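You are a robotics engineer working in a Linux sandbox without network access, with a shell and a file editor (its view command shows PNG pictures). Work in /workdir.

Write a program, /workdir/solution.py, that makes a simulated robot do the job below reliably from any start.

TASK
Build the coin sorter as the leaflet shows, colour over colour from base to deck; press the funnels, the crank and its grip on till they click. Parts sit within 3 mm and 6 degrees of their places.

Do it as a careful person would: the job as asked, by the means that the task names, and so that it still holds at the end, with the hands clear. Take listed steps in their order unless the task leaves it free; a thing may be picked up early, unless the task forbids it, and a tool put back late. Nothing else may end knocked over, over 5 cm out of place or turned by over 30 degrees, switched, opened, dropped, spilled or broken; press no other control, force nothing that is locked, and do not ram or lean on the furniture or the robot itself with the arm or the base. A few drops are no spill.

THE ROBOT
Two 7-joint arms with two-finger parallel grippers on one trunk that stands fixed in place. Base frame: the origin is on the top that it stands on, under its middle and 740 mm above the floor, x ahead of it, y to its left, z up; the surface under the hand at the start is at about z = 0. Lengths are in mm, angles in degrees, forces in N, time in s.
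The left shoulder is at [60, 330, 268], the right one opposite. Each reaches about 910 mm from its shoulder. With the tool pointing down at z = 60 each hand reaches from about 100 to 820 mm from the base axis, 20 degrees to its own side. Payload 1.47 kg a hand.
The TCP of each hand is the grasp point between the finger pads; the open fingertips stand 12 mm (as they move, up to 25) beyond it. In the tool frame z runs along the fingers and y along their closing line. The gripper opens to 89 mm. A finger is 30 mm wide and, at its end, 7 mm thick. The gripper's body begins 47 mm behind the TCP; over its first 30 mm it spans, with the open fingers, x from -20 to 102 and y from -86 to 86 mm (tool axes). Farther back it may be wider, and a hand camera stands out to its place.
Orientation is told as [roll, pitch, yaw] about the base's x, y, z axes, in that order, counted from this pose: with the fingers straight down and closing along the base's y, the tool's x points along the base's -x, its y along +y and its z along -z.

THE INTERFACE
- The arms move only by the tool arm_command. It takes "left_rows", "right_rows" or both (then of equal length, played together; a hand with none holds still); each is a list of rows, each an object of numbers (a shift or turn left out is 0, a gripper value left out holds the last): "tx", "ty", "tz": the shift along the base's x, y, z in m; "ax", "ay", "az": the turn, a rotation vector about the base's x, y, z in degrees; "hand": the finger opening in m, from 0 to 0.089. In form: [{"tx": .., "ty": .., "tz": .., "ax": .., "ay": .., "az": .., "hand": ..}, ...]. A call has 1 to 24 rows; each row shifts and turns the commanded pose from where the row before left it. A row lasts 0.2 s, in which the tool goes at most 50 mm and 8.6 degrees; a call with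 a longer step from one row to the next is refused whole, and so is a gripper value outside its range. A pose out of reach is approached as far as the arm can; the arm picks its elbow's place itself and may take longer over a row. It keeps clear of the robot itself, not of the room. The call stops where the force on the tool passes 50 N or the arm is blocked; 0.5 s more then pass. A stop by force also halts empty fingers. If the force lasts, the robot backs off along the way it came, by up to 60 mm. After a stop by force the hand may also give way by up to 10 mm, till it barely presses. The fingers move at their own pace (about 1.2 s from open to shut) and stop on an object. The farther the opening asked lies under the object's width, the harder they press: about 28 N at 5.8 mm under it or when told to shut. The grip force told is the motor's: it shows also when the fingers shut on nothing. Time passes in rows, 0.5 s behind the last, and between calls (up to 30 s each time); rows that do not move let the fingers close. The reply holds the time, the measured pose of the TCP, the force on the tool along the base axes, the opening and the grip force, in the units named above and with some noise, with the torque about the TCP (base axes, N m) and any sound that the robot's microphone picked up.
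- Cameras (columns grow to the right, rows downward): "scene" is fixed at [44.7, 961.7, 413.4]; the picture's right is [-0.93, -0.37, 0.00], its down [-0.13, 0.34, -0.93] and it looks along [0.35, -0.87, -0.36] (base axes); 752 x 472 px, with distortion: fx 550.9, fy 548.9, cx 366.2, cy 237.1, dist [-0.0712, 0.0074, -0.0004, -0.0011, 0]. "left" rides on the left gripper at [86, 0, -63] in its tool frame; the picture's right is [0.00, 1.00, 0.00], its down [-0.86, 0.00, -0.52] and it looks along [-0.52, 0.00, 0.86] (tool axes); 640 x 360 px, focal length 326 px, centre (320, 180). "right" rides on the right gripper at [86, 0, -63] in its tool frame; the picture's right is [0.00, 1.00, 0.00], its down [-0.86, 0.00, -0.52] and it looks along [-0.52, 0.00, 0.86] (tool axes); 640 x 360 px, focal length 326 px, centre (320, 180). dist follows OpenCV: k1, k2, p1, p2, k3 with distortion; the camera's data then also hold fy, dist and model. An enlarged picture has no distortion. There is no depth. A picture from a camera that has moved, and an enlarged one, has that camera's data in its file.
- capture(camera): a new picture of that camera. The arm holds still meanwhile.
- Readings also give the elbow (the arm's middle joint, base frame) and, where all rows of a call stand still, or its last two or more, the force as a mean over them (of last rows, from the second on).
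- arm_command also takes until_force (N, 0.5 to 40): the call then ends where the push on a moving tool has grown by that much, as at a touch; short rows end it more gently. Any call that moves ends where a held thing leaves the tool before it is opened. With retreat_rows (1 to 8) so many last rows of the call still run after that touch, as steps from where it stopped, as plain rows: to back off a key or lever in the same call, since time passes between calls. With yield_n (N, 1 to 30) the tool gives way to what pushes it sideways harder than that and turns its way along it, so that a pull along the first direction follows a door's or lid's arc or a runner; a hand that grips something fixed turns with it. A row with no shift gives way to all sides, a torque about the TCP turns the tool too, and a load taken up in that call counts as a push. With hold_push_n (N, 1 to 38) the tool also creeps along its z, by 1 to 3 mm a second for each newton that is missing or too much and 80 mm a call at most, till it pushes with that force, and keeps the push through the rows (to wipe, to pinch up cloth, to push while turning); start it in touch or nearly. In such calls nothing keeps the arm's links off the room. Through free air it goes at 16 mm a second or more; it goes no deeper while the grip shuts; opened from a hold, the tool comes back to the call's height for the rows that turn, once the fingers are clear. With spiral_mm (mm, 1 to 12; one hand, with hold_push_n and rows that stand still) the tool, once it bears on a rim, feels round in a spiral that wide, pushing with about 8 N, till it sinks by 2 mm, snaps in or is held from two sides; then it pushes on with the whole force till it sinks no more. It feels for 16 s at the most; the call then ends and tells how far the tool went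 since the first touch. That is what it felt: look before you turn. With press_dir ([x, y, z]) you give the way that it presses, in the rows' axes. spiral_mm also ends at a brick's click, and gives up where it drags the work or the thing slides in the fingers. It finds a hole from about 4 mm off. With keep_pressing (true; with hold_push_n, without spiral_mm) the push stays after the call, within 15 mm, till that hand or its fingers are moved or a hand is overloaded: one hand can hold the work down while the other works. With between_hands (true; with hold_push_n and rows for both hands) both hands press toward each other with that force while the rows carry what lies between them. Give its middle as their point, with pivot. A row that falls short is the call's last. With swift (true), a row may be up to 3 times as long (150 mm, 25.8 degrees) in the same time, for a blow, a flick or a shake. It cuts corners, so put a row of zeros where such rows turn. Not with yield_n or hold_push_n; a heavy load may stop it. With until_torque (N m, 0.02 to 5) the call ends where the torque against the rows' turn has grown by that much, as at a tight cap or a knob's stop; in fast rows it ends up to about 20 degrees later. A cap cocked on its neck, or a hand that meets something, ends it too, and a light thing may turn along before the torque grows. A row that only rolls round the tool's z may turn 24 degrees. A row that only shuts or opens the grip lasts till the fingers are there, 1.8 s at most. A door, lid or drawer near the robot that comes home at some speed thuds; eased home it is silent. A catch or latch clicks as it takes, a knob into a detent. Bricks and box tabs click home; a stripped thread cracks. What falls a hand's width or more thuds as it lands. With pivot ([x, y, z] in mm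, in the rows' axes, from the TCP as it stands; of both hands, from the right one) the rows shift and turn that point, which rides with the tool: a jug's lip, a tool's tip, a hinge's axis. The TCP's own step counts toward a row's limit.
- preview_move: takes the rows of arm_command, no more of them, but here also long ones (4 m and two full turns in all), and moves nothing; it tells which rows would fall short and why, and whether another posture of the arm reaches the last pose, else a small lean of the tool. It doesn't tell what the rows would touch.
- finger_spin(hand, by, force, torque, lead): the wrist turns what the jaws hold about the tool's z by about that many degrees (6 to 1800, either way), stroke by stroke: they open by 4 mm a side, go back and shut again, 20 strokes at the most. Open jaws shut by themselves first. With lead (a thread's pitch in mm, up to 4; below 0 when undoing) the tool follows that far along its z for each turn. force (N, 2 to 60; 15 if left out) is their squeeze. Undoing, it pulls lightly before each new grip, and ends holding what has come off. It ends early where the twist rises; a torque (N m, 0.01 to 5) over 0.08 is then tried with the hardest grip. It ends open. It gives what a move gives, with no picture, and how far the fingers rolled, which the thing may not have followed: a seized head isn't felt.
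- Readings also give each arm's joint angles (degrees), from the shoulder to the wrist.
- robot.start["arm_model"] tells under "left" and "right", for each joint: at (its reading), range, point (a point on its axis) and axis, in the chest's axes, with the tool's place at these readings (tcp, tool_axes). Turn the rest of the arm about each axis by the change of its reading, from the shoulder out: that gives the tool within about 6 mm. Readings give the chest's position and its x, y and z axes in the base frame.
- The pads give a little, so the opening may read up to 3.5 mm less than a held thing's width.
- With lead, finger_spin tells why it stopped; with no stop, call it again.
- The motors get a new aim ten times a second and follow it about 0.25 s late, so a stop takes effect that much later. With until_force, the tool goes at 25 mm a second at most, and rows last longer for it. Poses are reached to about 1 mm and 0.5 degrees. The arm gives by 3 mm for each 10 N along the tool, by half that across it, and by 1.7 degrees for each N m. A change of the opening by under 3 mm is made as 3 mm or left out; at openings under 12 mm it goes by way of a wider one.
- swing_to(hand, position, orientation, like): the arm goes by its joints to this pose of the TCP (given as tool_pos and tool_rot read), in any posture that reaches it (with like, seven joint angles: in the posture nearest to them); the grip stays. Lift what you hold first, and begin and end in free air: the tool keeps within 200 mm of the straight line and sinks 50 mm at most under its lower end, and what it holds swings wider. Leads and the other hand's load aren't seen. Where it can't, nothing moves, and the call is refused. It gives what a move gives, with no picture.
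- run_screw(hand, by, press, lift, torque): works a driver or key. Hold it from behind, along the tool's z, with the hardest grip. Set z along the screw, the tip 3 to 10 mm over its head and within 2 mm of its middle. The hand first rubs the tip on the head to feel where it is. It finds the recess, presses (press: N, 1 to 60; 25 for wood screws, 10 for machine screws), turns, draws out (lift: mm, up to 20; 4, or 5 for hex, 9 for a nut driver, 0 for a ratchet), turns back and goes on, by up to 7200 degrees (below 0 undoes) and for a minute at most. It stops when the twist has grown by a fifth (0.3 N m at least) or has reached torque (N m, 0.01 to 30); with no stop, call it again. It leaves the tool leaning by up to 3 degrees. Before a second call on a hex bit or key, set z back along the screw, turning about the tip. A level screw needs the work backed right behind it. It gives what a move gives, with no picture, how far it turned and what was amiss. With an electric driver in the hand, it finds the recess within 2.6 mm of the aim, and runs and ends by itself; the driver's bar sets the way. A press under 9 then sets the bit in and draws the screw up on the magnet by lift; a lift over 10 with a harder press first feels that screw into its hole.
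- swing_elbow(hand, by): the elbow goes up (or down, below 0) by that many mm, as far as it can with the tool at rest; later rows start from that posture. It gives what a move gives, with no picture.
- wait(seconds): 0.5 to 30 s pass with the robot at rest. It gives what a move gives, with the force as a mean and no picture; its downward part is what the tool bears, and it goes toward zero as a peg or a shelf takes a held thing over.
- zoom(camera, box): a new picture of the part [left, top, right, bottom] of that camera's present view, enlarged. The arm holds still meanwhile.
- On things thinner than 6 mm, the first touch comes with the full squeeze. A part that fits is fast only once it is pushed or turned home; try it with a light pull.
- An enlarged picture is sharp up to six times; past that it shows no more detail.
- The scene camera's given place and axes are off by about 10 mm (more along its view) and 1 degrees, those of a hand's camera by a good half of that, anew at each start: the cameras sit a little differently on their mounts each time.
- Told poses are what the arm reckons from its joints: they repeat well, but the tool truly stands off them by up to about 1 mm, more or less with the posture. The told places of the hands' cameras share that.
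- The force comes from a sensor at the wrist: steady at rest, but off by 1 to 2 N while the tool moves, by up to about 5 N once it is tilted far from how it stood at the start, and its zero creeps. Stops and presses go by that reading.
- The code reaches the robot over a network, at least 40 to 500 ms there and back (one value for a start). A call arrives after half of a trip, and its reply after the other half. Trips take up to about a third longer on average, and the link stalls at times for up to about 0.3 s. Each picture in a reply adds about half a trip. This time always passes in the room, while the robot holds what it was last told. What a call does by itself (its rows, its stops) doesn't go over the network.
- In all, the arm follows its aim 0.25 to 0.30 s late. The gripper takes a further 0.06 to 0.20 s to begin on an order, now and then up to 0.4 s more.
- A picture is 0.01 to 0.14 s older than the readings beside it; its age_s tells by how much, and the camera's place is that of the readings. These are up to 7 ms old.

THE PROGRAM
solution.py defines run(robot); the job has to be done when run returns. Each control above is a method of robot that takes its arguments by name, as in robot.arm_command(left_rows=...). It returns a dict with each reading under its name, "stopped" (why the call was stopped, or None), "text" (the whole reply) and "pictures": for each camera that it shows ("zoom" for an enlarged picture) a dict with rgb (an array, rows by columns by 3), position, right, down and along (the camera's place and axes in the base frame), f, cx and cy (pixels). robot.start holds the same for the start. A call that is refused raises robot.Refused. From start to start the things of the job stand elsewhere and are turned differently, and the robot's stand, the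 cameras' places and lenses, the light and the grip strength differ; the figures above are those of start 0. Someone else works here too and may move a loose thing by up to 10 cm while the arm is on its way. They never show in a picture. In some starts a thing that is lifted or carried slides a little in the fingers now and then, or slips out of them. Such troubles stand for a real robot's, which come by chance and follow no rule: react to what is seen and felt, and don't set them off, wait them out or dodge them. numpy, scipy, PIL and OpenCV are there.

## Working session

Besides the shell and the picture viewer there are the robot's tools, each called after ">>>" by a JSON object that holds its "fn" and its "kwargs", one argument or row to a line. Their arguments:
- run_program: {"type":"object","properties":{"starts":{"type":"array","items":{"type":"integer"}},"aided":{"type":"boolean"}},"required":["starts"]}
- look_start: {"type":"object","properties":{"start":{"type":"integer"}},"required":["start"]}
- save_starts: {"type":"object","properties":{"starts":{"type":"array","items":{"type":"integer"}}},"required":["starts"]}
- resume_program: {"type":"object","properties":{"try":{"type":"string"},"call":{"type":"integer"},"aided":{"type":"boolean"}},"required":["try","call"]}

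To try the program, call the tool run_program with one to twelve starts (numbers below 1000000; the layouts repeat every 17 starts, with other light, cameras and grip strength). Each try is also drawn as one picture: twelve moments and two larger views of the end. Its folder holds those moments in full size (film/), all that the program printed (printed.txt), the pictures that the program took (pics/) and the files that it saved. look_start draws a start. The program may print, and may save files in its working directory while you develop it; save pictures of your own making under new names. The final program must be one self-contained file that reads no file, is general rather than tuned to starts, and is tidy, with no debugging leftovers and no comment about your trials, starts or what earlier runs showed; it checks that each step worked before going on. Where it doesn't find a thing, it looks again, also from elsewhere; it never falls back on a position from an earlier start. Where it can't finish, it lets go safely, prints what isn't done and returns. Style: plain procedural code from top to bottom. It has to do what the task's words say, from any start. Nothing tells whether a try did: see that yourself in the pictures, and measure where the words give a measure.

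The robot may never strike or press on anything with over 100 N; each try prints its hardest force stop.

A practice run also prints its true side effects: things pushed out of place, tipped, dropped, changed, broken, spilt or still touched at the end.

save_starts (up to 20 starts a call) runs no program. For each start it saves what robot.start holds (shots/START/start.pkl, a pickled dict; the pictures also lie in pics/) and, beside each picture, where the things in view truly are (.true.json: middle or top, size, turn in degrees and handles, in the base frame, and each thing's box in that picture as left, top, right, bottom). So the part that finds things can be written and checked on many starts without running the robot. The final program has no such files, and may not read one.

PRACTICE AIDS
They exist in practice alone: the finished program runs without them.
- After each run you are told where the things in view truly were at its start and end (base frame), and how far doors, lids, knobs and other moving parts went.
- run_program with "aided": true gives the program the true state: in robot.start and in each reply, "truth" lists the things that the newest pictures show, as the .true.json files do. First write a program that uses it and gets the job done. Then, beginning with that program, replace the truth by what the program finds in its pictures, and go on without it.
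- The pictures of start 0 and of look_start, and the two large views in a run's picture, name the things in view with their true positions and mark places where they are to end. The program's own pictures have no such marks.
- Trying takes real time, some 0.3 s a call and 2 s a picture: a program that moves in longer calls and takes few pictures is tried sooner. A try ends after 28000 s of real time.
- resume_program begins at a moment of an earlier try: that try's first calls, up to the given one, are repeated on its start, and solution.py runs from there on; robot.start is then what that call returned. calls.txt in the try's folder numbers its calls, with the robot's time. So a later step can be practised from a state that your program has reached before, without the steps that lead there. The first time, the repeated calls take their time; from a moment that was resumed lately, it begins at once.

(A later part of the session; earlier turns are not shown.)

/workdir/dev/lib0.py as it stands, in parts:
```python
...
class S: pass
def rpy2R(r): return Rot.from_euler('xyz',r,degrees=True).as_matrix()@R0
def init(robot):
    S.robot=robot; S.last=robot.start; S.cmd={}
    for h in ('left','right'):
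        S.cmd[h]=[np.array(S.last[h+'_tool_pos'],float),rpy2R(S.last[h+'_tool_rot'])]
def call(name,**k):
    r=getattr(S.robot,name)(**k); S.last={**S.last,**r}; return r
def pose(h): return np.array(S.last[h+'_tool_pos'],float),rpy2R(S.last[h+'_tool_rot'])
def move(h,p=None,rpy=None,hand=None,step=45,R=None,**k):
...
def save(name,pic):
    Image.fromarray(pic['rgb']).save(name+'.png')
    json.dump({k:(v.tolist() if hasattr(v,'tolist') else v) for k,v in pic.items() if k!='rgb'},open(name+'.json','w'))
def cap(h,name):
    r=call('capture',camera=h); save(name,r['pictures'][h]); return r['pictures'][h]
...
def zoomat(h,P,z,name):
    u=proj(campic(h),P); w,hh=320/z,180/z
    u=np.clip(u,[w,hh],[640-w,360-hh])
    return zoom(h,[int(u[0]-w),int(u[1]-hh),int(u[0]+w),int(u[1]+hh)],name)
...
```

View /tmp/a.png

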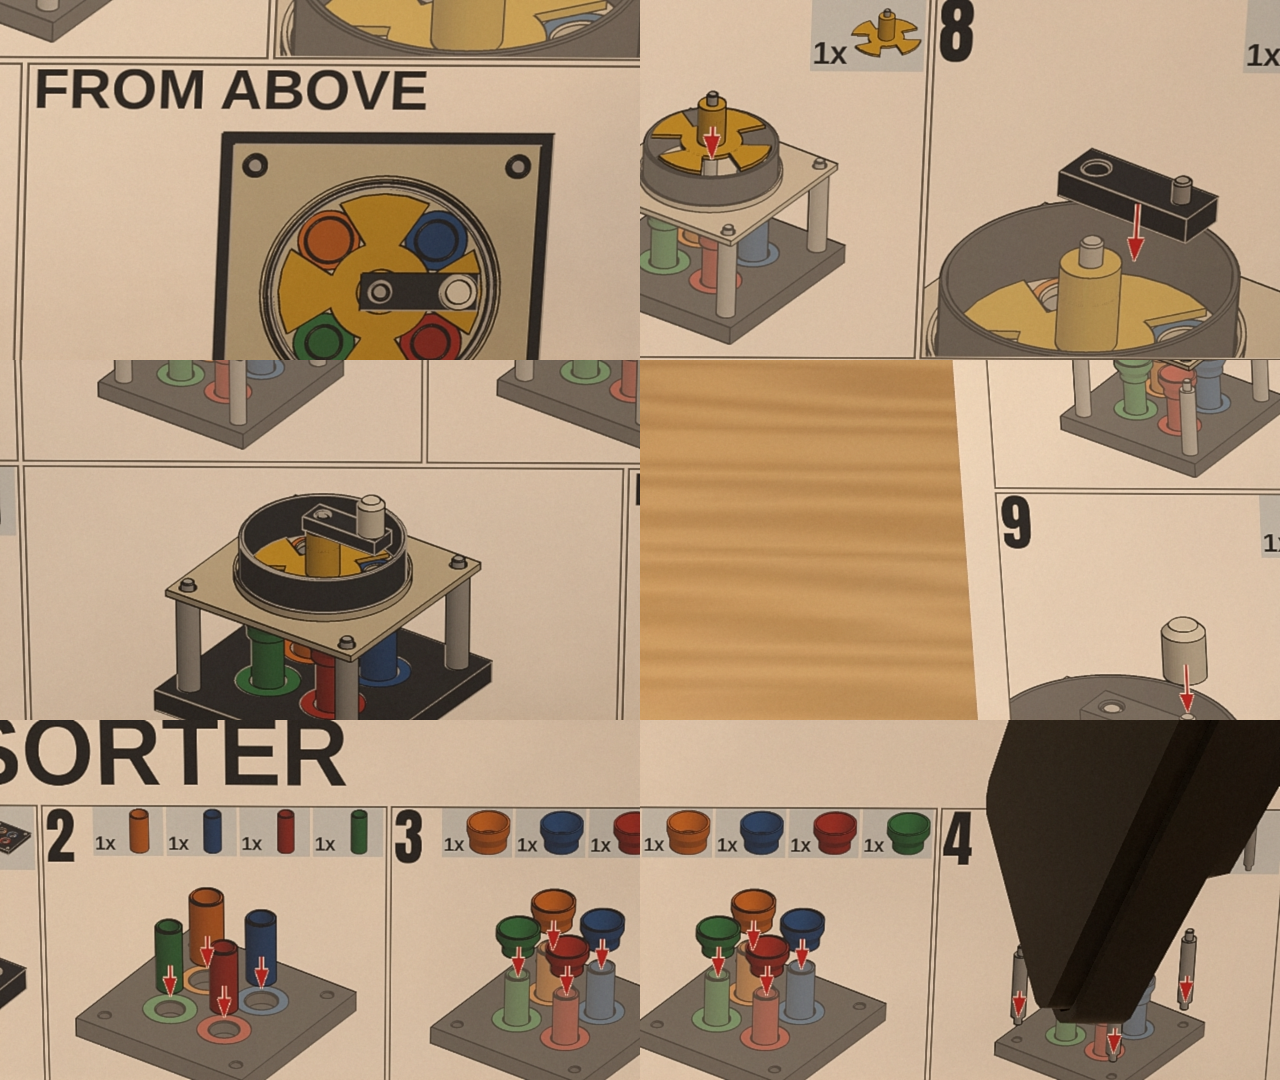

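View /tmp/b.png

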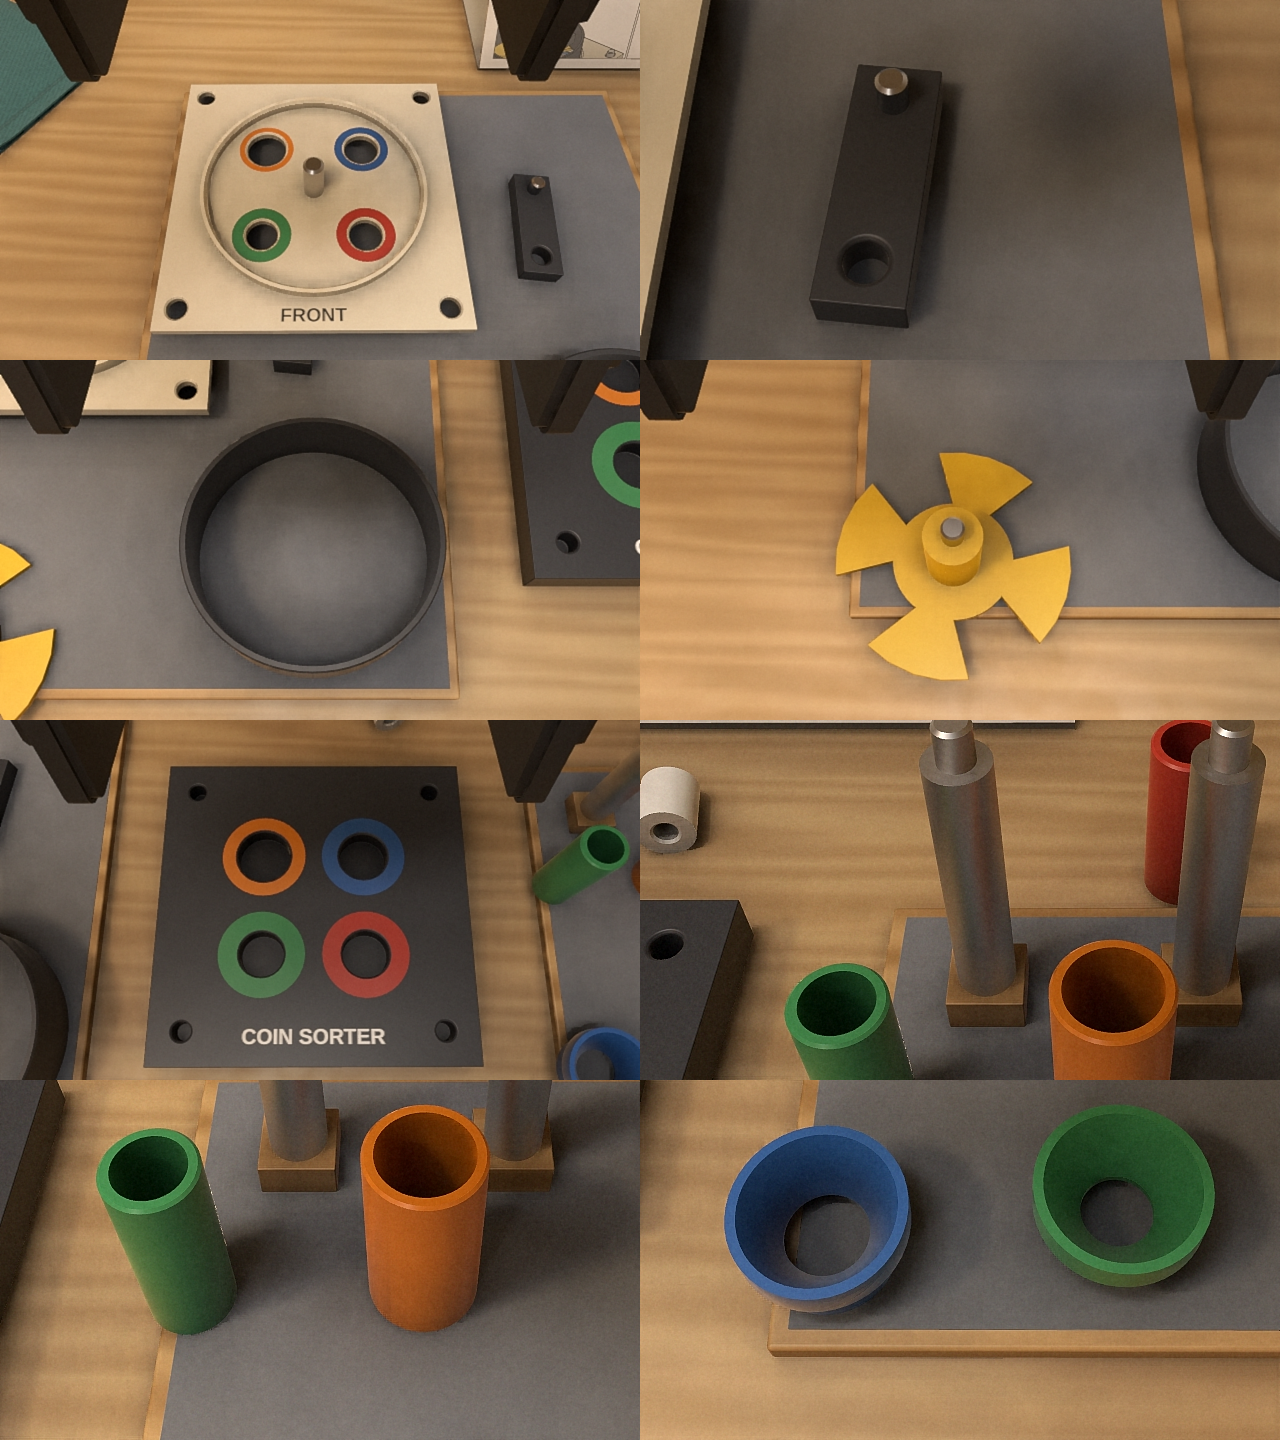

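View /tmp/c.png

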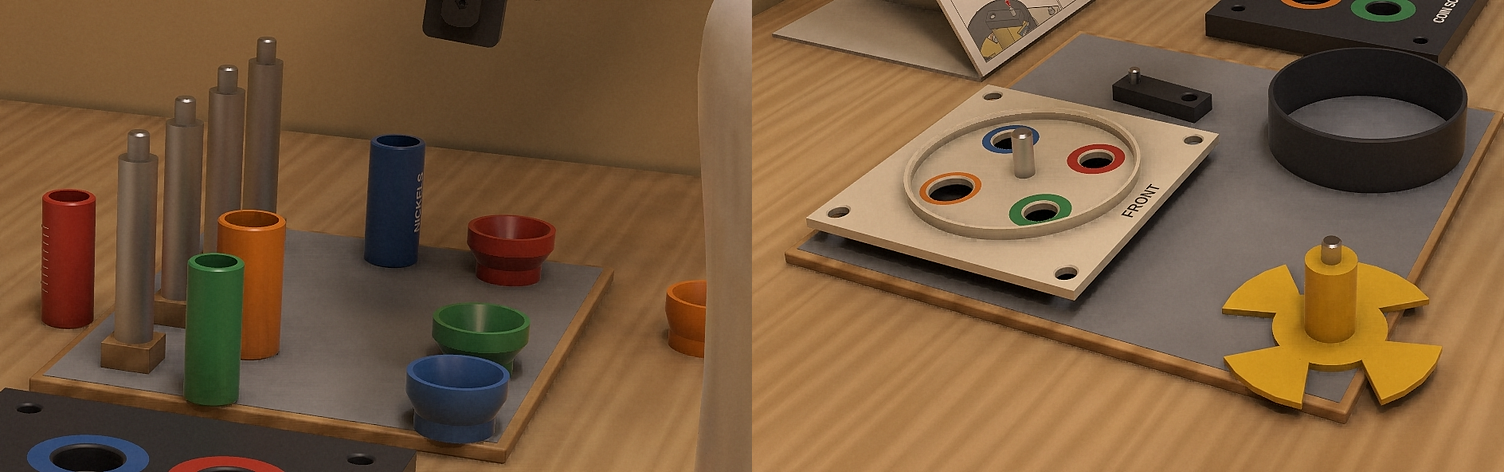

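View /workdir/runs/003_start0/film.png

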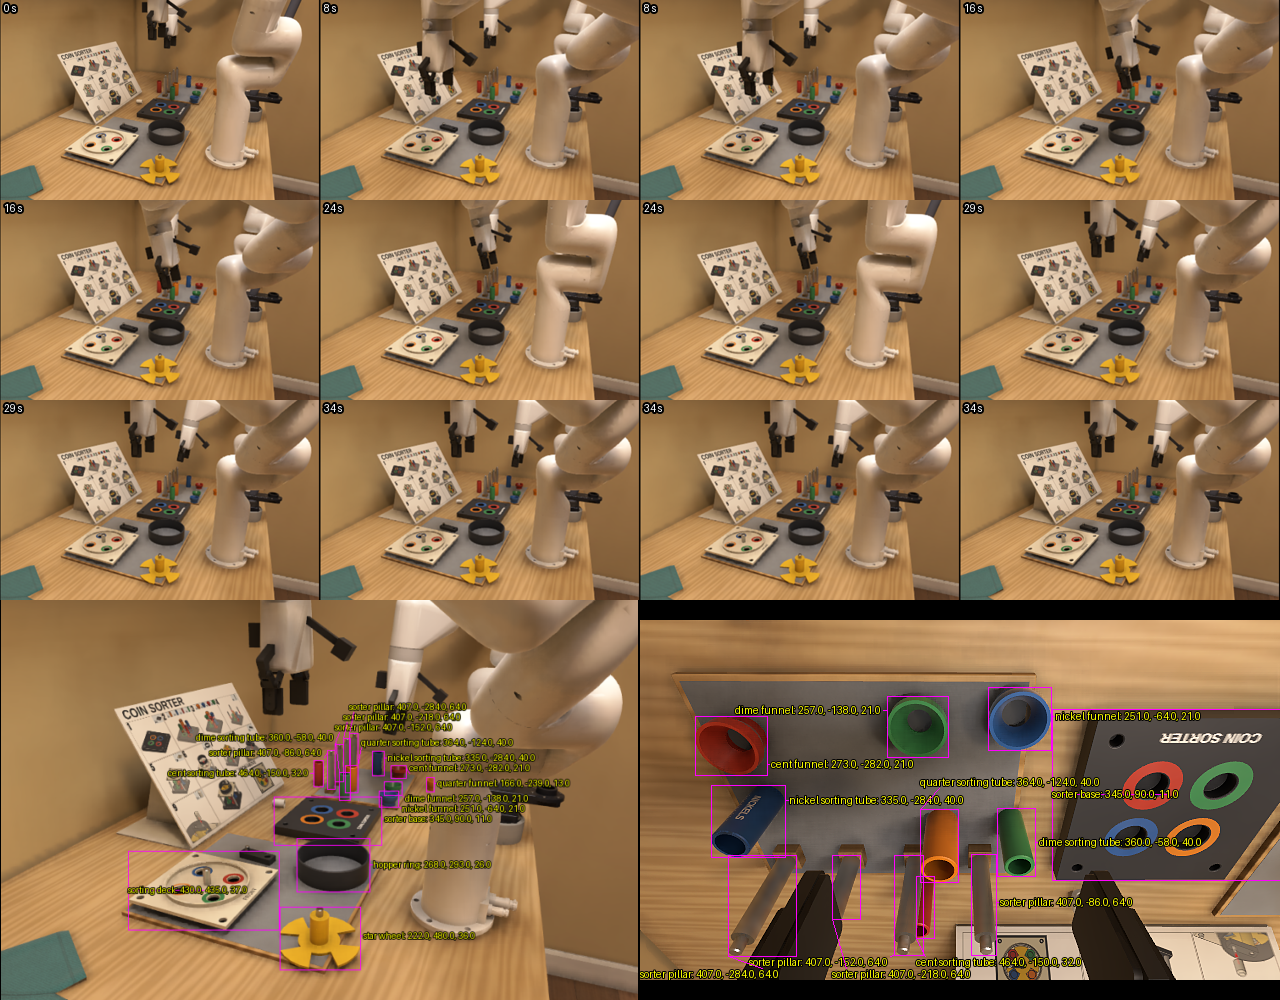

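```bash
cd /workdir; cat > dev/ortho.py <<'EOF'
import pickle, numpy as np, cv2, sys
from PIL import Image
def projd(p,P):
    d=P-p['position']; z=d@p['along']; x=d@p['right']/z; y=d@p['down']/z
    if 'dist' in p:
        k1,k2,p1,p2,k3=p['dist']; r2=x*x+y*y; s=1+k1*r2+k2*r2*r2+k3*r2**3
        x,y=x*s+2*p1*x*y+p2*(r2+2*x*x),y*s+p1*(r2+2*y*y)+2*p2*x*y
    return np.stack([p['cx']+p['f']*x,p['cy']+p.get('fy',p['f'])*y],-1)
def ortho(p,z=0,x0=-200,x1=900,y0=-700,y1=800,res=2):
    X,Y=np.meshgrid(np.arange(x1,x0,-res),np.arange(y1,y0,-res),indexing='ij')
    uv=projd(p,np.stack([X,Y,0*X+z],-1).astype(float)).astype(np.float32)
    o=cv2.remap(p['rgb'],uv[...,0],uv[...,1],cv2.INTER_LINEAR)
    for x in range(x0,x1,100): cv2.line(o,(0,int((x1-x)/res)),(2000,int((x1-x)/res)),(0,255,255),1); cv2.putText(o,str(x),(0,int((x1-x)/res)),0,.4,(255,255,255))
    for y in range(y0,y1,100): cv2.line(o,(int((y1-y)/res),0),(int((y1-y)/res),2000),(0,255,255),1); cv2.putText(o,str(y),(int((y1-y)/res),10),0,.4,(255,255,255))
    return o
if __name__=='__main__':
    ims=[ortho(pickle.load(open(f'shots/{s}/start.pkl','rb'))['pictures']['scene']) for s in (1,2,3,13)]
    Image.fromarray(np.vstack([np.hstack(ims[:2]),np.hstack(ims[2:])])).save('/tmp/a.png')
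EOF
python3 dev/ortho.py
```

```text
(no output)
```

View /tmp/a.png

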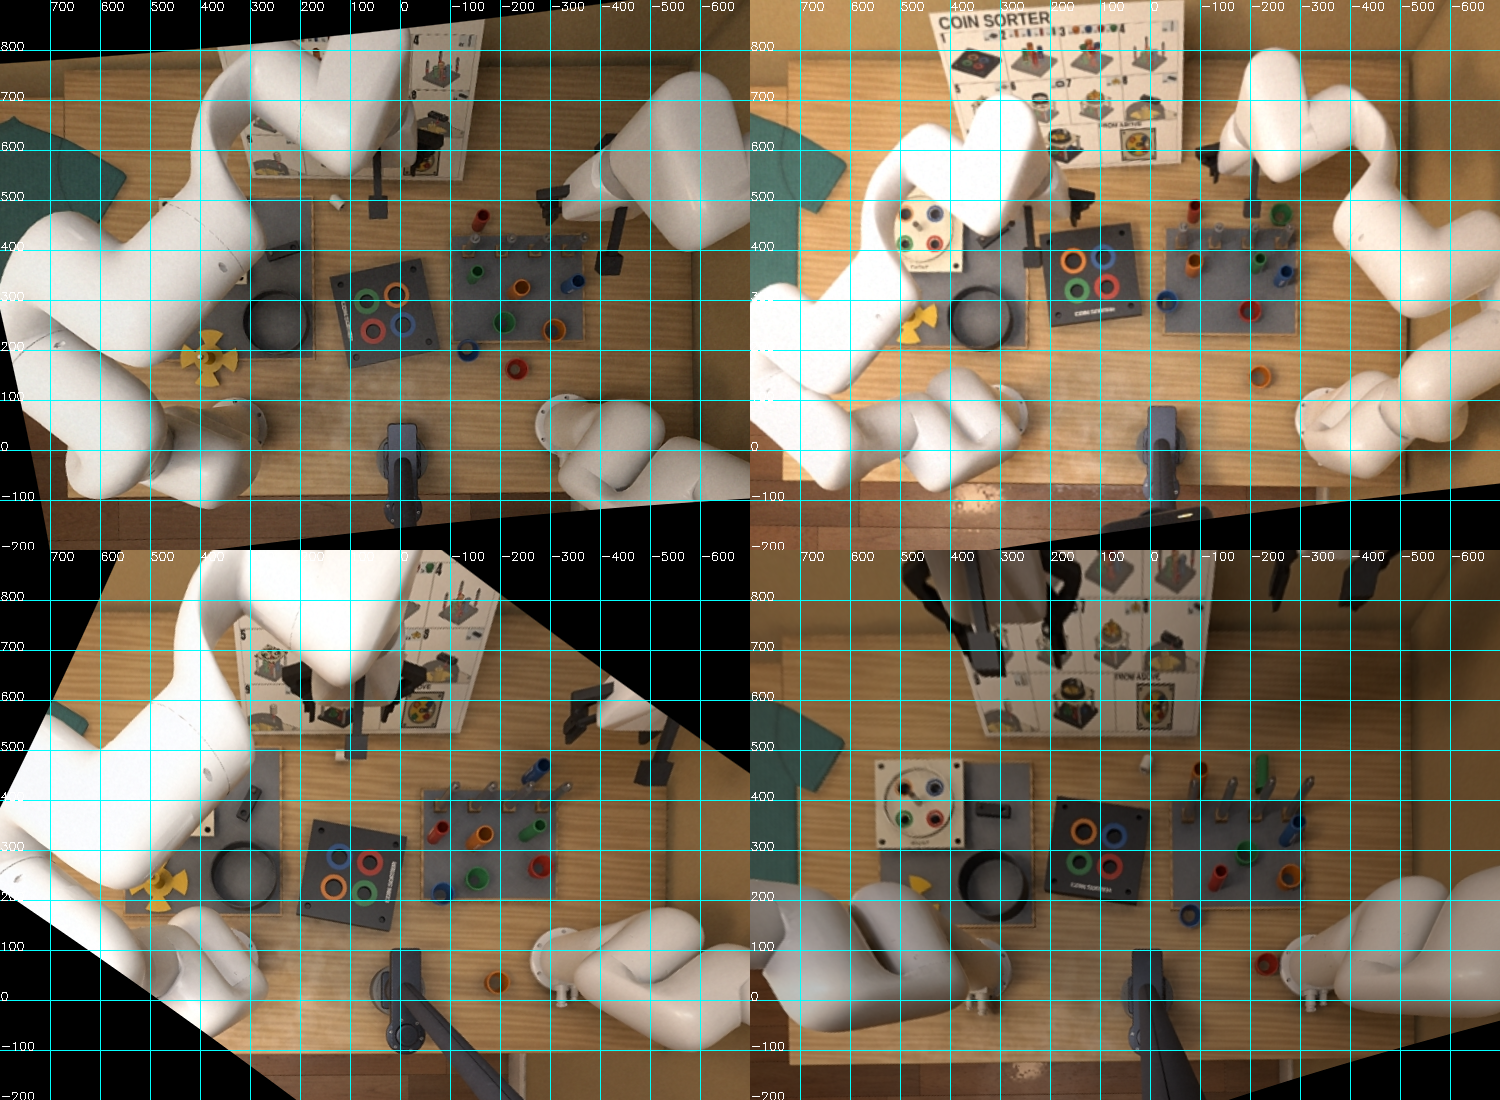

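```bash
cd /workdir; cat > dev/kin.py <<'EOF'
import numpy as np
from scipy.spatial.transform import Rotation as Rot
def rodr(a,t):
    K=np.array([[0,-a[2],a[1]],[a[2],0,-a[0]],[-a[1],a[0],0]])
    return np.eye(3)+np.sin(t)*K+(1-np.cos(t))*K@K
def mkmodel(start,h):
    m=start['arm_model'][h]; c=np.array(start['chest position']);
    ax=np.array(m['axis']); ax/=np.linalg.norm(ax,axis=1)[:,None]
    U,_,V=np.linalg.svd(np.array(m['tool_axes']).T)
    return dict(at=np.array(m['at']),rng=np.array(m['range']),pt=np.array(m['point'])+c,ax=ax,tcp=np.array(m['tcp'])+c,R=U@V)
def fk(m,q):
    R=np.eye(3); t=np.zeros(3); P=[];A=[];F=[]
    for i in range(7):
        P.append(R@m['pt'][i]+t); A.append(R@m['ax'][i])
        Ri=rodr(m['ax'][i],np.radians(q[i]-m['at'][i]))
        t=t+R@(m['pt'][i]-Ri@m['pt'][i]); R=R@Ri; F.append((R,t))
    return R@m['tcp']+t,R@m['R'],np.array(P),np.array(A),F
def jac(p,P,A): return np.vstack([np.cross(A,p-P).T/1000,A.T])
def ik(m,q,p,R,fix=None,it=60):
    q=np.array(q,float)
    for _ in range(it):
        p0,R0,P,A,_=fk(m,q)
        e=np.r_[(p-p0)/1000,Rot.from_matrix(R@R0.T).as_rotvec()]
        if np.linalg.norm(e)<1e-5: return q
        J=jac(p0,P,A)
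        if fix is not None: J[:,fix]=0
        dq=J.T@np.linalg.solve(J@J.T+1e-5*np.eye(6),e)
        q+=np.degrees(dq*min(1,.3/np.abs(dq).max()))
if __name__=='__main__':
    import pickle
    np.set_printoptions(precision=1,suppress=True,linewidth=200)
    st=pickle.load(open('shots/0/start.pkl','rb'))
    for h in('left','right'):
        m=mkmodel(st,h); p,R,P,A,_=fk(m,np.zeros(7)); print(h,p,R,P,A,sep='\n')
    for s in range(17):
        st=pickle.load(open(f'shots/{s}/start.pkl','rb')); print(s,st['left_joint angles'],st['right_joint angles'],st['right_elbow'])
EOF
python3 dev/kin.py
cat dev/lib0.py > solution.py; sed '/^if __name__/,$d' dev/kin.py >> solution.py; cat >> solution.py <<'EOF'
def run(robot):
    init(robot); np.set_printoptions(precision=1,suppress=True,linewidth=200)
    M={h:mkmodel(robot.start,h) for h in('left','right')}
    log=[]
    def mv(h,p,rpy):
        q=np.array(S.last[h+'_joint angles']); p0,Ra=pose(h); t0=S.last['time_s']
        r=move(h,p,rpy); p1,Rb=pose(h)
        rv=Rot.from_matrix(Rb@Ra.T).as_rotvec(); qq=q
        for t in np.linspace(0,1,21)[1:]:
            if qq is not None: qq=ik(M[h],qq,p0+(p1-p0)*t,Rot.from_rotvec(rv*t).as_matrix()@Ra)
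        log.append((h,q,np.array(r[h+'_joint angles'])))
        print(h,p,rpy,'got',p1,np.array(r[h+'_joint angles']),'minnorm',qq,'elbow',r[h+'_elbow'],'fkerr',fk(M[h],r[h+'_joint angles'])[0]-p1,round(r['time_s']-t0,1))
    def sw(h,p,rpy,j,val):
        q=np.array(S.last[h+'_joint angles']); t0=S.last['time_s']
        q=ik(M[h],q,np.array(p,float),rpy2R(rpy))
        for v in np.linspace(q[j],val,10):
            q[j]=v; q=ik(M[h],q,np.array(p,float),rpy2R(rpy),fix=j)
        try:
            r=call('swing_to',hand=h,position=list(p),orientation=list(rpy),like=[float(x) for x in q])
            print('SW',h,p,'like',q,'got',np.array(r[h+'_joint angles']),r[h+'_tool_pos'],r[h+'_tool_rot'],r[h+'_elbow'],r['stopped'],round(r['time_s']-t0,1))
        except robot.Refused as e: print('refused',e)
    mv('left',[400,330,300],[0,0,0])
    mv('left',[400,330,300],[0,0,0])
    mv('left',[250,330,250],[0,0,0])
    mv('left',[250,100,250],[0,0,0])
    mv('left',[400,330,300],[0,0,0])
    sw('left',[400,330,300],[0,0,0],2,-60)
    mv('left',[400,330,300],[0,0,0])
    mv('left',[400,330,200],[0,0,0])
    mv('left',[400,330,300],[0,0,0])
    mv('left',[300,200,300],[0,0,40])
    sw('left',[400,330,300],[0,0,0],2,40)
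    mv('left',[400,330,200],[0,0,0])
    mv('left',[400,330,300],[0,0,0])
    mv('left',[300,200,300],[0,0,40])
    mv('left',[400,330,300],[0,0,0])
    sw('right',[350,-150,250],[0,0,0],2,40)
    mv('right',[300,-150,200],[0,0,0])
    mv('right',[300,-50,250],[0,0,0])
    r=robot.preview_move(right_rows=[dict(tx=-.24,ty=-.18,tz=-.2)]); print({k:v for k,v in r.items()})
    r=robot.preview_move(right_rows=[dict(tx=-.04,ty=-.01,tz=-.02)]); print({k:v for k,v in r.items()})
    r=robot.preview_move(right_rows=[dict(az=170),dict(az=170)]); print({k:v for k,v in r.items()})
    r=call('wait',seconds=1); print(r['text'])
EOF
```

```text
left
[ -40.7  329.9 1150.4]
[[-1. -0.  0.]
 [ 0. -1.  0.]
 [ 0.  0.  1.]]
[[  60.1  329.9  268. ]
 [  60.1  329.9  268. ]
 [  60.1  329.9  561. ]
 [ 112.6  329.9  561.1]
 [  35.1  329.9  903.6]
 [  35.1  329.9  903.6]
 [ -40.8  329.9 1000.6]]
[[ 0.  0. -1.]
 [-0.  1.  0.]
 [-0.  0. -1.]
 [-0.  1.  0.]
 [-0.  0. -1.]
 [ 0.  1. -0.]
 [-0. -0. -1.]]
right
[ -40.8 -330.2 1150.3]
[[-1.  0. -0.]
 [-0. -1.  0.]
 [-0.  0.  1.]]
[[  60.1 -330.1  268. ]
 [  60.1 -330.1  268. ]
 [  60.1 -330.1  561. ]
 [ 112.7 -330.1  561. ]
 [  35.2 -330.1  903.5]
 [  35.2 -330.1  903.5]
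 [ -40.8 -330.1 1000.5]]
[[ 0.  0.  1.]
 [-0.  1.  0.]
 [-0. -0.  1.]
 [-0.  1. -0.]
 [-0.  0.  1.]
 [-0.  1. -0.]
 [-0.  0.  1.]]
0 [61.2, -23.8, -22.7, 121.1, -9.1, 81.1, -138.4] [52.7, -18.9, -28.2, 129.5, -9.8, 67.7, -150.5] [48.9, -385.9, 560.1]
1 [23.8, 4.3, 13.3, 100.3, -1.0, 75.7, -142.6] [52.9, -34.7, -30.4, 129.4, -16.8, 81.7, -150.4] [2.9, -448.9, 535.2]
2 [52.0, -33.7, -18.4, 127.8, -10.2, 84.7, -142.7] [47.0, -8.5, -18.5, 120.7, -2.9, 67.3, -150.1] [76.0, -336.9, 565.0]
3 [53.9, -21.9, -16.8, 120.9, -6.2, 80.1, -140.7] [37.0, -35.5, -8.9, 127.4, -5.1, 87.8, -150.0] [-37.0, -413.8, 537.0]
4 [56.8, -21.2, -30.0, 120.5, -10.6, 78.3, -149.2] [40.5, -20.2, -5.5, 118.2, -2.1, 81.9, -144.4] [24.0, -367.9, 561.0]
5 [28.0, -2.6, 3.0, 117.2, 0.2, 65.5, -149.0] [77.9, -35.9, -47.3, 128.2, -26.1, 79.1, -138.2] [67.8, -478.0, 526.1]
6 [68.6, -28.9, -42.8, 131.9, -20.3, 71.3, -143.5] [46.3, -19.4, -10.0, 119.7, -3.3, 79.3, -142.4] [33.0, -370.9, 562.1]
7 [27.2, 1.5, 7.7, 96.6, -0.2, 82.0, -145.2] [51.2, -41.0, -29.7, 130.1, -19.0, 87.2, -151.1] [-18.9, -469.1, 518.8]
8 [51.7, -24.2, -26.8, 121.5, -10.8, 80.5, -151.2] [28.8, -24.9, 1.5, 123.2, 0.6, 81.8, -150.0] [-7.0, -365.1, 556.1]
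9 [36.1, -16.5, -13.1, 128.7, -4.0, 67.5, -154.9] [35.7, -21.0, -2.0, 121.3, -0.8, 79.6, -146.1] [15.9, -364.2, 560.0]
10 [77.3, -29.6, -45.5, 122.0, -20.9, 80.4, -140.5] [31.4, -23.8, -0.1, 120.3, -0.1, 83.5, -148.6] [-0.1, -367.0, 557.0]
11 [101.3, -30.5, -74.2, 114.1, -30.1, 77.0, -143.0] [52.3, -11.0, -24.8, 124.4, -5.0, 65.7, -150.0] [72.0, -350.9, 565.1]
12 [46.5, -27.8, -24.4, 126.2, -11.3, 79.7, -153.3] [43.6, -19.6, -8.1, 124.6, -2.8, 74.9, -143.2] [30.1, -369.2, 561.2]
13 [61.6, -28.2, -23.9, 123.7, -11.1, 82.6, -138.3] [65.1, -19.4, -40.1, 117.2, -12.6, 78.1, -150.8] [66.0, -398.0, 558.1]
14 [46.7, -20.1, -10.8, 123.2, -3.8, 76.6, -142.5] [30.0, -18.5, -9.3, 132.4, -3.2, 66.0, -157.5] [25.9, -359.1, 562.0]
15 [57.2, -19.4, -30.3, 122.0, -10.0, 75.1, -149.1] [44.0, -19.7, -8.3, 121.0, -2.8, 78.6, -143.2] [29.0, -370.2, 561.0]
16 [66.9, -19.6, -40.2, 129.4, -13.7, 66.5, -146.1] [42.9, -15.6, -17.5, 121.2, -4.8, 73.7, -152.5] [47.9, -362.0, 564.1]
```

>>> {"fn": "run_program", "kwargs": {
  "starts": [1]
}}

```text
start 1: the program crashed; ended at 11 s after 5 calls; force stops 0; side effects: none; picture: runs/004_start1/film.png
truly, at the start (base frame, mm): sorter base middle [286.0, 30.0, 11.0], turned -169.0 degrees; dime sorting tube middle [355.0, -145.0, 40.0], turned -9.0 degrees; cent sorting tube middle [462.0, -158.0, 32.0], turned -5.0 degrees; nickel sorting tube middle [335.0, -334.0, 40.0], turned -90.0 degrees; quarter sorting tube middle [324.0, -228.0, 40.0], turned -24.0 degrees; sorter pillar middle [407.0, -136.0, 64.0], turned -90.0 degrees; sorter pillar middle [407.0, -202.0, 64.0], turned -90.0 degrees; sorter pillar middle [407.0, -268.0, 64.0], turned -90.0 degrees; sorter pillar middle [407.0, -334.0, 64.0], turned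 -90.0 degrees; sorting deck middle [430.0, 385.0, 37.0], turned -90.0 degrees; hopper ring middle [268.0, 243.0, 26.0], turned -90.0 degrees; star wheel middle [201.0, 380.0, 36.0], turned -5.0 degrees; dime funnel middle [263.0, -202.0, 21.0], turned -90.0 degrees; cent funnel middle [172.0, -228.0, 13.0], turned -63.0 degrees; nickel funnel middle [212.0, -132.0, 18.0], turned -115.0 degrees; quarter funnel middle [247.0, -300.0, 21.0], turned -170.0 degrees
truly, at the end (base frame, mm): sorter base middle [286.0, 30.0, 11.0], turned -169.0 degrees; dime sorting tube middle [355.0, -145.0, 40.0], turned -9.0 degrees; cent sorting tube middle [462.0, -158.0, 32.0], turned -5.0 degrees; nickel sorting tube middle [335.0, -334.0, 40.0], turned -90.0 degrees; quarter sorting tube middle [324.0, -228.0, 40.0], turned -24.0 degrees; sorter pillar middle [407.0, -136.0, 64.0], turned -90.0 degrees; sorter pillar middle [407.0, -202.0, 64.0], turned -90.0 degrees; sorter pillar middle [407.0, -268.0, 64.0], turned -90.0 degrees; sorter pillar middle [407.0, -334.0, 64.0], turned -90.0 degrees; sorting deck middle [430.0, 385.0, 37.0], turned -90.0 degrees; hopper ring middle [268.0, 243.0, 26.0], turned -90.0 degrees; star wheel middle [201.0, 380.0, 36.0], turned -5.0 degrees; dime funnel middle [263.0, -202.0, 21.0], turned -90.0 degrees; cent funnel middle [172.0, -228.0, 13.0], turned -63.0 degrees; nickel funnel middle [212.0, -132.0, 18.0], turned -115.0 degrees; quarter funnel middle [247.0, -300.0, 21.0], turned -170.0 degrees
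left [400, 330, 300] [0, 0, 0] got [400.9 329.3 300.7] [  12.5  -27.4  -10.   130.5   -4.7   76.6 -175.3] minnorm [   9.8  -27.2   -7.8  130.5   -3.7   76.6 -176.3] elbow [-25.2, 358.0, 552.0] fkerr [0.2 0.2 0.2] 2.9
left [400, 330, 300] [0, 0, 0] got [399.8 330.6 299.3] [  12.4  -27.7  -10.   130.9   -4.8   76.5 -175.4] minnorm [  12.4  -27.6  -10.1  130.9   -4.8   76.5 -175.4] elbow [-26.1, 358.0, 551.9] fkerr [-0.2 -0.2  0.5] 1.1
left [250, 330, 250] [0, 0, 0] got [250.2 328.9 250.3] [  26.4  -65.4  -16.8  156.8  -15.3   87.7 -160.1] minnorm [   9.8  -62.5   -6.3  157.3   -5.6   85.  -172.6] elbow [-153.1, 453.1, 436.1] fkerr [-0.2  0.2 -0.2] 1.8
left [250, 100, 250] [0, 0, 0] got [249.2 100.2 250.2] [  40.9  -35.9    8.1  144.7    4.8   70.9 -134.1] minnorm [  40.6  -35.9    8.3  144.8    4.9   70.8 -134.3] elbow [-43.0, 408.9, 536.0] fkerr [-0.2 -0.2  0.5] 2.3
left [400, 330, 300] [0, 0, 0] got [400.2 330.7 299.7] [  29.   -30.1  -23.2  130.7  -11.5   77.5 -168.8] minnorm [  28.   -29.9  -22.4  130.7  -11.    77.3 -169.3] elbow [-21.8, 398.9, 545.9] fkerr [-0.3  0.2  0. ] 2.3
Traceback (most recent call last):
  File "solution.py", line 103, in run
    sw('left',[400,330,300],[0,0,0],2,-60)
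    ~~^^^^^^^^^^^^^^^^^^^^^^^^^^^^^^^^^^^^
  File "solution.py", line 93, in sw
    q[j]=v; q=ik(M[h],q,np.array(p,float),rpy2R(rpy),fix=j)
    ~^^^
TypeError: 'NoneType' object does not support item assignment
```

```bash
cd /workdir; cat > dev/kin2.py <<'EOF'
import numpy as np
def rz(a):
    a=np.radians(a); c,s,o=np.cos(a),np.sin(a),np.zeros_like(a,dtype=float)
    return np.stack([c,-s,o,s,c,o,o,o,o+1],-1).reshape(np.shape(a)+(3,3))
def ry(a):
    a=np.radians(a); c,s,o=np.cos(a),np.sin(a),np.zeros_like(a,dtype=float)
    return np.stack([c,o,s,o,o+1,o,-s,o,c],-1).reshape(np.shape(a)+(3,3))
def tr(R): return np.swapaxes(R,-1,-2)
def mv(R,v): return (R@np.asarray(v,float)[...,None])[...,0]
UP,FORE,WR=np.array([52.5,0,293.]),np.array([-77.5,0,342.5]),np.array([-76.,0,247.])
FLIP=np.diag([-1.,-1,1])
SH={'left':np.array([60.,330,268]),'right':np.array([60.,-330,268])}
SG={'left':np.array([-1,1,-1,1,-1,1,-1.]),'right':np.ones(7)}
RNG=np.array([[-175.0, 175.0], [-116.0, 118.0], [-175.0, 175.0], [-3.0, 181.0], [-175.0, 175.0], [-95.0, 178.0], [-175.0, 175.0]])
def frames(h,q):
    q=np.asarray(q,float)*SG[h]; R=[rz(q[...,0])]
    for i in range(1,7): R.append(R[-1]@(ry if i%2 else rz)(q[...,i]))
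    S=SH[h]+0*q[...,:3]; E=S+mv(R[2],UP); W=E+mv(R[3],FORE); T=W+mv(R[5],WR)
    R[6]=R[6]@FLIP
    return [S,S,E,E,W,W,T],R
def postures(h,p,R,step=3):
    q7=np.arange(-174,175,step,dtype=float)
    R6=R@FLIP@rz(-q7); w=p-mv(R6,WR)-SH[h]
    lu,lf=np.linalg.norm(UP),np.linalg.norm(FORE)
    out=[]
    with np.errstate(invalid='ignore'):
        q4=np.degrees(np.arctan2(UP[0],UP[2])-np.arctan2(FORE[0],FORE[2])+np.arccos(((w*w).sum(-1)-lu*lu-lf*lf)/(2*lu*lf)))
        w4=mv(ry(-q4),UP)+FORE; w6=mv(tr(R6),w)
        for s in(1,-1):
            q6=np.degrees(s*np.arccos(w4[:,2]/np.hypot(w6[:,0],w6[:,2]))-np.arctan2(w6[:,0],w6[:,2]))
            t=mv(ry(q6),w6); q5=np.degrees(np.arctan2(w4[:,1],w4[:,0])-np.arctan2(t[:,1],t[:,0]))
            R3=R6@ry(-q6)@rz(-q5)@ry(-q4)
            for k in(1,-1):
                q1=np.degrees(np.arctan2(k*R3[:,1,2],k*R3[:,0,2])); q2=k*np.degrees(np.arccos(R3[:,2,2])); q3=np.degrees(np.arctan2(k*R3[:,2,1],-k*R3[:,2,0]))
                out.append(np.stack([q1,q2,q3,q4,q5,q6,q7],-1))
    q=(np.concatenate(out)*SG[h]+180)%360-180
    return q[((q>RNG[:,0]+4)&(q<RNG[:,1]-4)).all(1)]
EOF
python3 - <<'EOF'
import sys; sys.path.insert(0,'dev')
from kin2 import *
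np.set_printoptions(precision=1,suppress=True,linewidth=200)
O,R=frames('left',[61.2, -23.8, -22.7, 121.1, -9.1, 81.1, -138.4]); print(O[6],R[6],O[2])
q=postures('left',O[6],R[6]); print(len(q)); O2,R2=frames('left',q); print(abs(O2[6]-O[6]).max(),abs(R2[6]-R[6]).max())
print(np.c_[q,O2[2]][::4])
EOF
cat dev/lib0.py dev/kin2.py > solution.py; cat >> solution.py <<'EOF'
def swing(h,p,R,cost=None):
    q0=np.array(S.last[h+'_joint angles']); t0=S.last['time_s']
    q=postures(h,np.array(p,float),R); O,_=frames(h,q)
    c=np.abs(q-q0)[:,:6].sum(1)+np.maximum(0,-340-O[2][:,1])*5+np.maximum(0,450-O[2][:,2])*5
    if cost: c=cost(q,O)
    q=q[np.argmin(c)]
    rpy=Rot.from_matrix(R@R0).as_euler('xyz',degrees=True)
    try:
        r=call('swing_to',hand=h,position=[float(x) for x in p],orientation=rpy.tolist(),like=q.tolist())
        print('SW',h,p,'from',q0,'like',q,'got',np.array(r[h+'_joint angles']),r[h+'_tool_pos'],r[h+'_tool_rot'],r[h+'_elbow'],r['stopped'],round(r['time_s']-t0,1), r['text'][:60].replace('\n','|'))
    except S.robot.Refused as e: print('refused',e)
def run(robot):
    init(robot); np.set_printoptions(precision=1,suppress=True,linewidth=200)
    log={}
    def snap(c,n):
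        cap(c,n); log[n]={k:v for k,v in S.last.items() if k!='pictures'}
    swing('right',[400,-150,330],rpy2R([0,0,0]))
    a=math.radians(31.2)
    def look(h,cam,d,up=[0,0,1]):
        d=np.array(d,float); d/=np.linalg.norm(d); r=np.cross(up,d); r/=np.linalg.norm(r); dn=np.cross(d,r)
        Rc=np.c_[r,dn,d]; Tc=np.array([[0,1,0],[-math.cos(a),0,-math.sin(a)],[-math.sin(a),0,math.cos(a)]]).T
        R=Rc@Tc.T; swing(h,np.array(cam)-R@[86,0,-63],R)
    look('left',[380,350,400],[0,-1,0],up=[0,0,-1])
    snap('left','g0'); zoomat('left',[380,-150,390],2,'g0z')
    look('left',[300,380,450],[-.1,-1,0],up=[0,0,-1]); snap('left','arm0')
    look('left',[380,350,400],[0,-1,0],up=[0,0,-1])
    swing('right',[400,-150,330],rpy2R([0,0,90]))
    for w in (89,60,44,25,0):
        call('arm_command',right_rows=[dict(hand=w/1e3)]); print(w,S.last['right_grip_width'],S.last['time_s'])
        snap('left',f'g1_{w}'); zoomat('left',[400,-150,360],3,f'g1_{w}z')
    snap('scene','sc')
    r=robot.preview_move(right_rows=[dict(tx=-.34,ty=-.08,tz=-.3)]); print({k:v for k,v in r.items()})
    r=robot.preview_move(right_rows=[dict(tx=-.04,ty=-.01,tz=-.02)]); print({k:v for k,v in r.items()})
    r=robot.preview_move(right_rows=[dict(az=170),dict(az=170)]); print({k:v for k,v in r.items()})
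    r=call('wait',seconds=1); print(r['text'])
    pickle.dump(log,open('log.pkl','wb'))
EOF
```

```text
[368.9 130.3 331.6] [[-1.  0.  0.]
 [ 0.  1. -0.]
 [-0. -0. -1.]] [ 42.1 404.5 555.6]
125
5.115907697472721e-13 1.547590181005809e-15
[[ -28.2   32.7   93.3   92.7  147.3  -89.5   66.   222.1  357.4  516.1]
 [ -25.7   21.3   78.6   91.1  159.   -84.8   54.   186.8  334.   537.3]
 [  -9.1   11.7   50.6   90.2  170.9  -82.3   42.   157.3  304.6  548.2]
 [  91.3   21.   -78.1   91.1 -159.4  -84.7   12.   108.7  213.8  537.7]
 [  94.    32.4  -93.    92.6 -147.7  -89.3    0.   101.5  172.1  516.9]
 [ 152.2  -26.8  -93.3   91.8  153.1  -86.9   60.   203.7  346.7  528.1]
 [ 159.4  -16.2 -112.3   90.6  164.9  -83.3   48.   171.4  319.9  543.9]
 [ -94.1  -15.9  113.1   90.5 -165.3  -83.2   18.   115.3  233.7  544.2]
 [ -86.4  -26.5   93.7   91.8 -153.5  -86.7    6.   104.   193.2  528.7]
 [ 121.    60.7 -127.5  116.8   45.6  104.6  168.   -27.9  103.1  439.5]
 [ 104.6   78.3 -133.1  114.3   57.2  121.7  156.    26.7   49.8  362.7]
 [  83.9   95.2 -146.7  111.5   68.2  143.8  144.   120.4   39.   284.9]
 [  58.2  105.4 -168.   108.4   77.4  168.1  132.   225.5   84.2  239.9]
 [ -11.2   99.1  152.1  110.6  -71.1  150.7  -75.   355.8  363.4  267.6]
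 [ -33.6   83.3  136.   113.5  -60.4  127.5  -87.   319.   458.   339.8]
 [ -50.9   65.4  128.4  116.1  -48.9  108.9  -99.   251.5  500.2  419.5]
 [ -66.5   49.2  127.6  118.3  -37.1   95.5 -111.   178.3  497.5  483.8]
 [ -84.2   35.7  133.9  119.9  -24.9   86.8 -123.   111.9  466.7  527.3]
 [-109.4   25.7  150.2  120.9  -12.6   81.9 -135.    56.   419.8  551.8]
 [ 168.6   27.5 -145.4  120.8   15.3   82.7 -162.   -29.2  281.7  547.8]
 [ -62.9  -64.9   51.7  116.2   48.6  108.4  165.   -18.    87.3  421.6]
 [ -80.1  -82.8   44.3  113.6   60.1  126.8  153.    46.9   42.   342.2]
 [-102.3  -98.7   28.5  110.7   70.8  149.9  141.   147.6   45.5  269.2]
 [-127.9 -106.2    6.7  107.6   78.9  173.4  129.   246.7  100.3  236.6]
 [ 151.5  -87.7  -40.8  112.8  -63.2  132.9  -84.   332.2  438.9  319.7]
 [ 133.2  -69.8  -50.4  115.5  -51.9  113.   -96.   269.7  494.5  400.5]
 [ 117.5  -53.   -52.8  117.8  -40.1   98.4 -108.   196.3  501.4  469.7]
 [ 100.7  -38.7  -48.5  119.6  -28.    88.6 -120.   127.6  476.2  518.3]
 [  77.9  -27.8  -35.1  120.7  -15.7   82.8 -132.    69.   432.6  547.3]
 [  43.6  -21.9   -8.7  121.3   -3.3   80.4 -144.    21.2  377.9  559.2]
 [   4.4  -23.8   22.8  121.1    9.1   81.1 -156.   -15.5  315.4  555.6]
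 [ -24.   -32.5   42.8  120.3   21.5   85.1 -168.   -39.5  246.6  535.9]]
```

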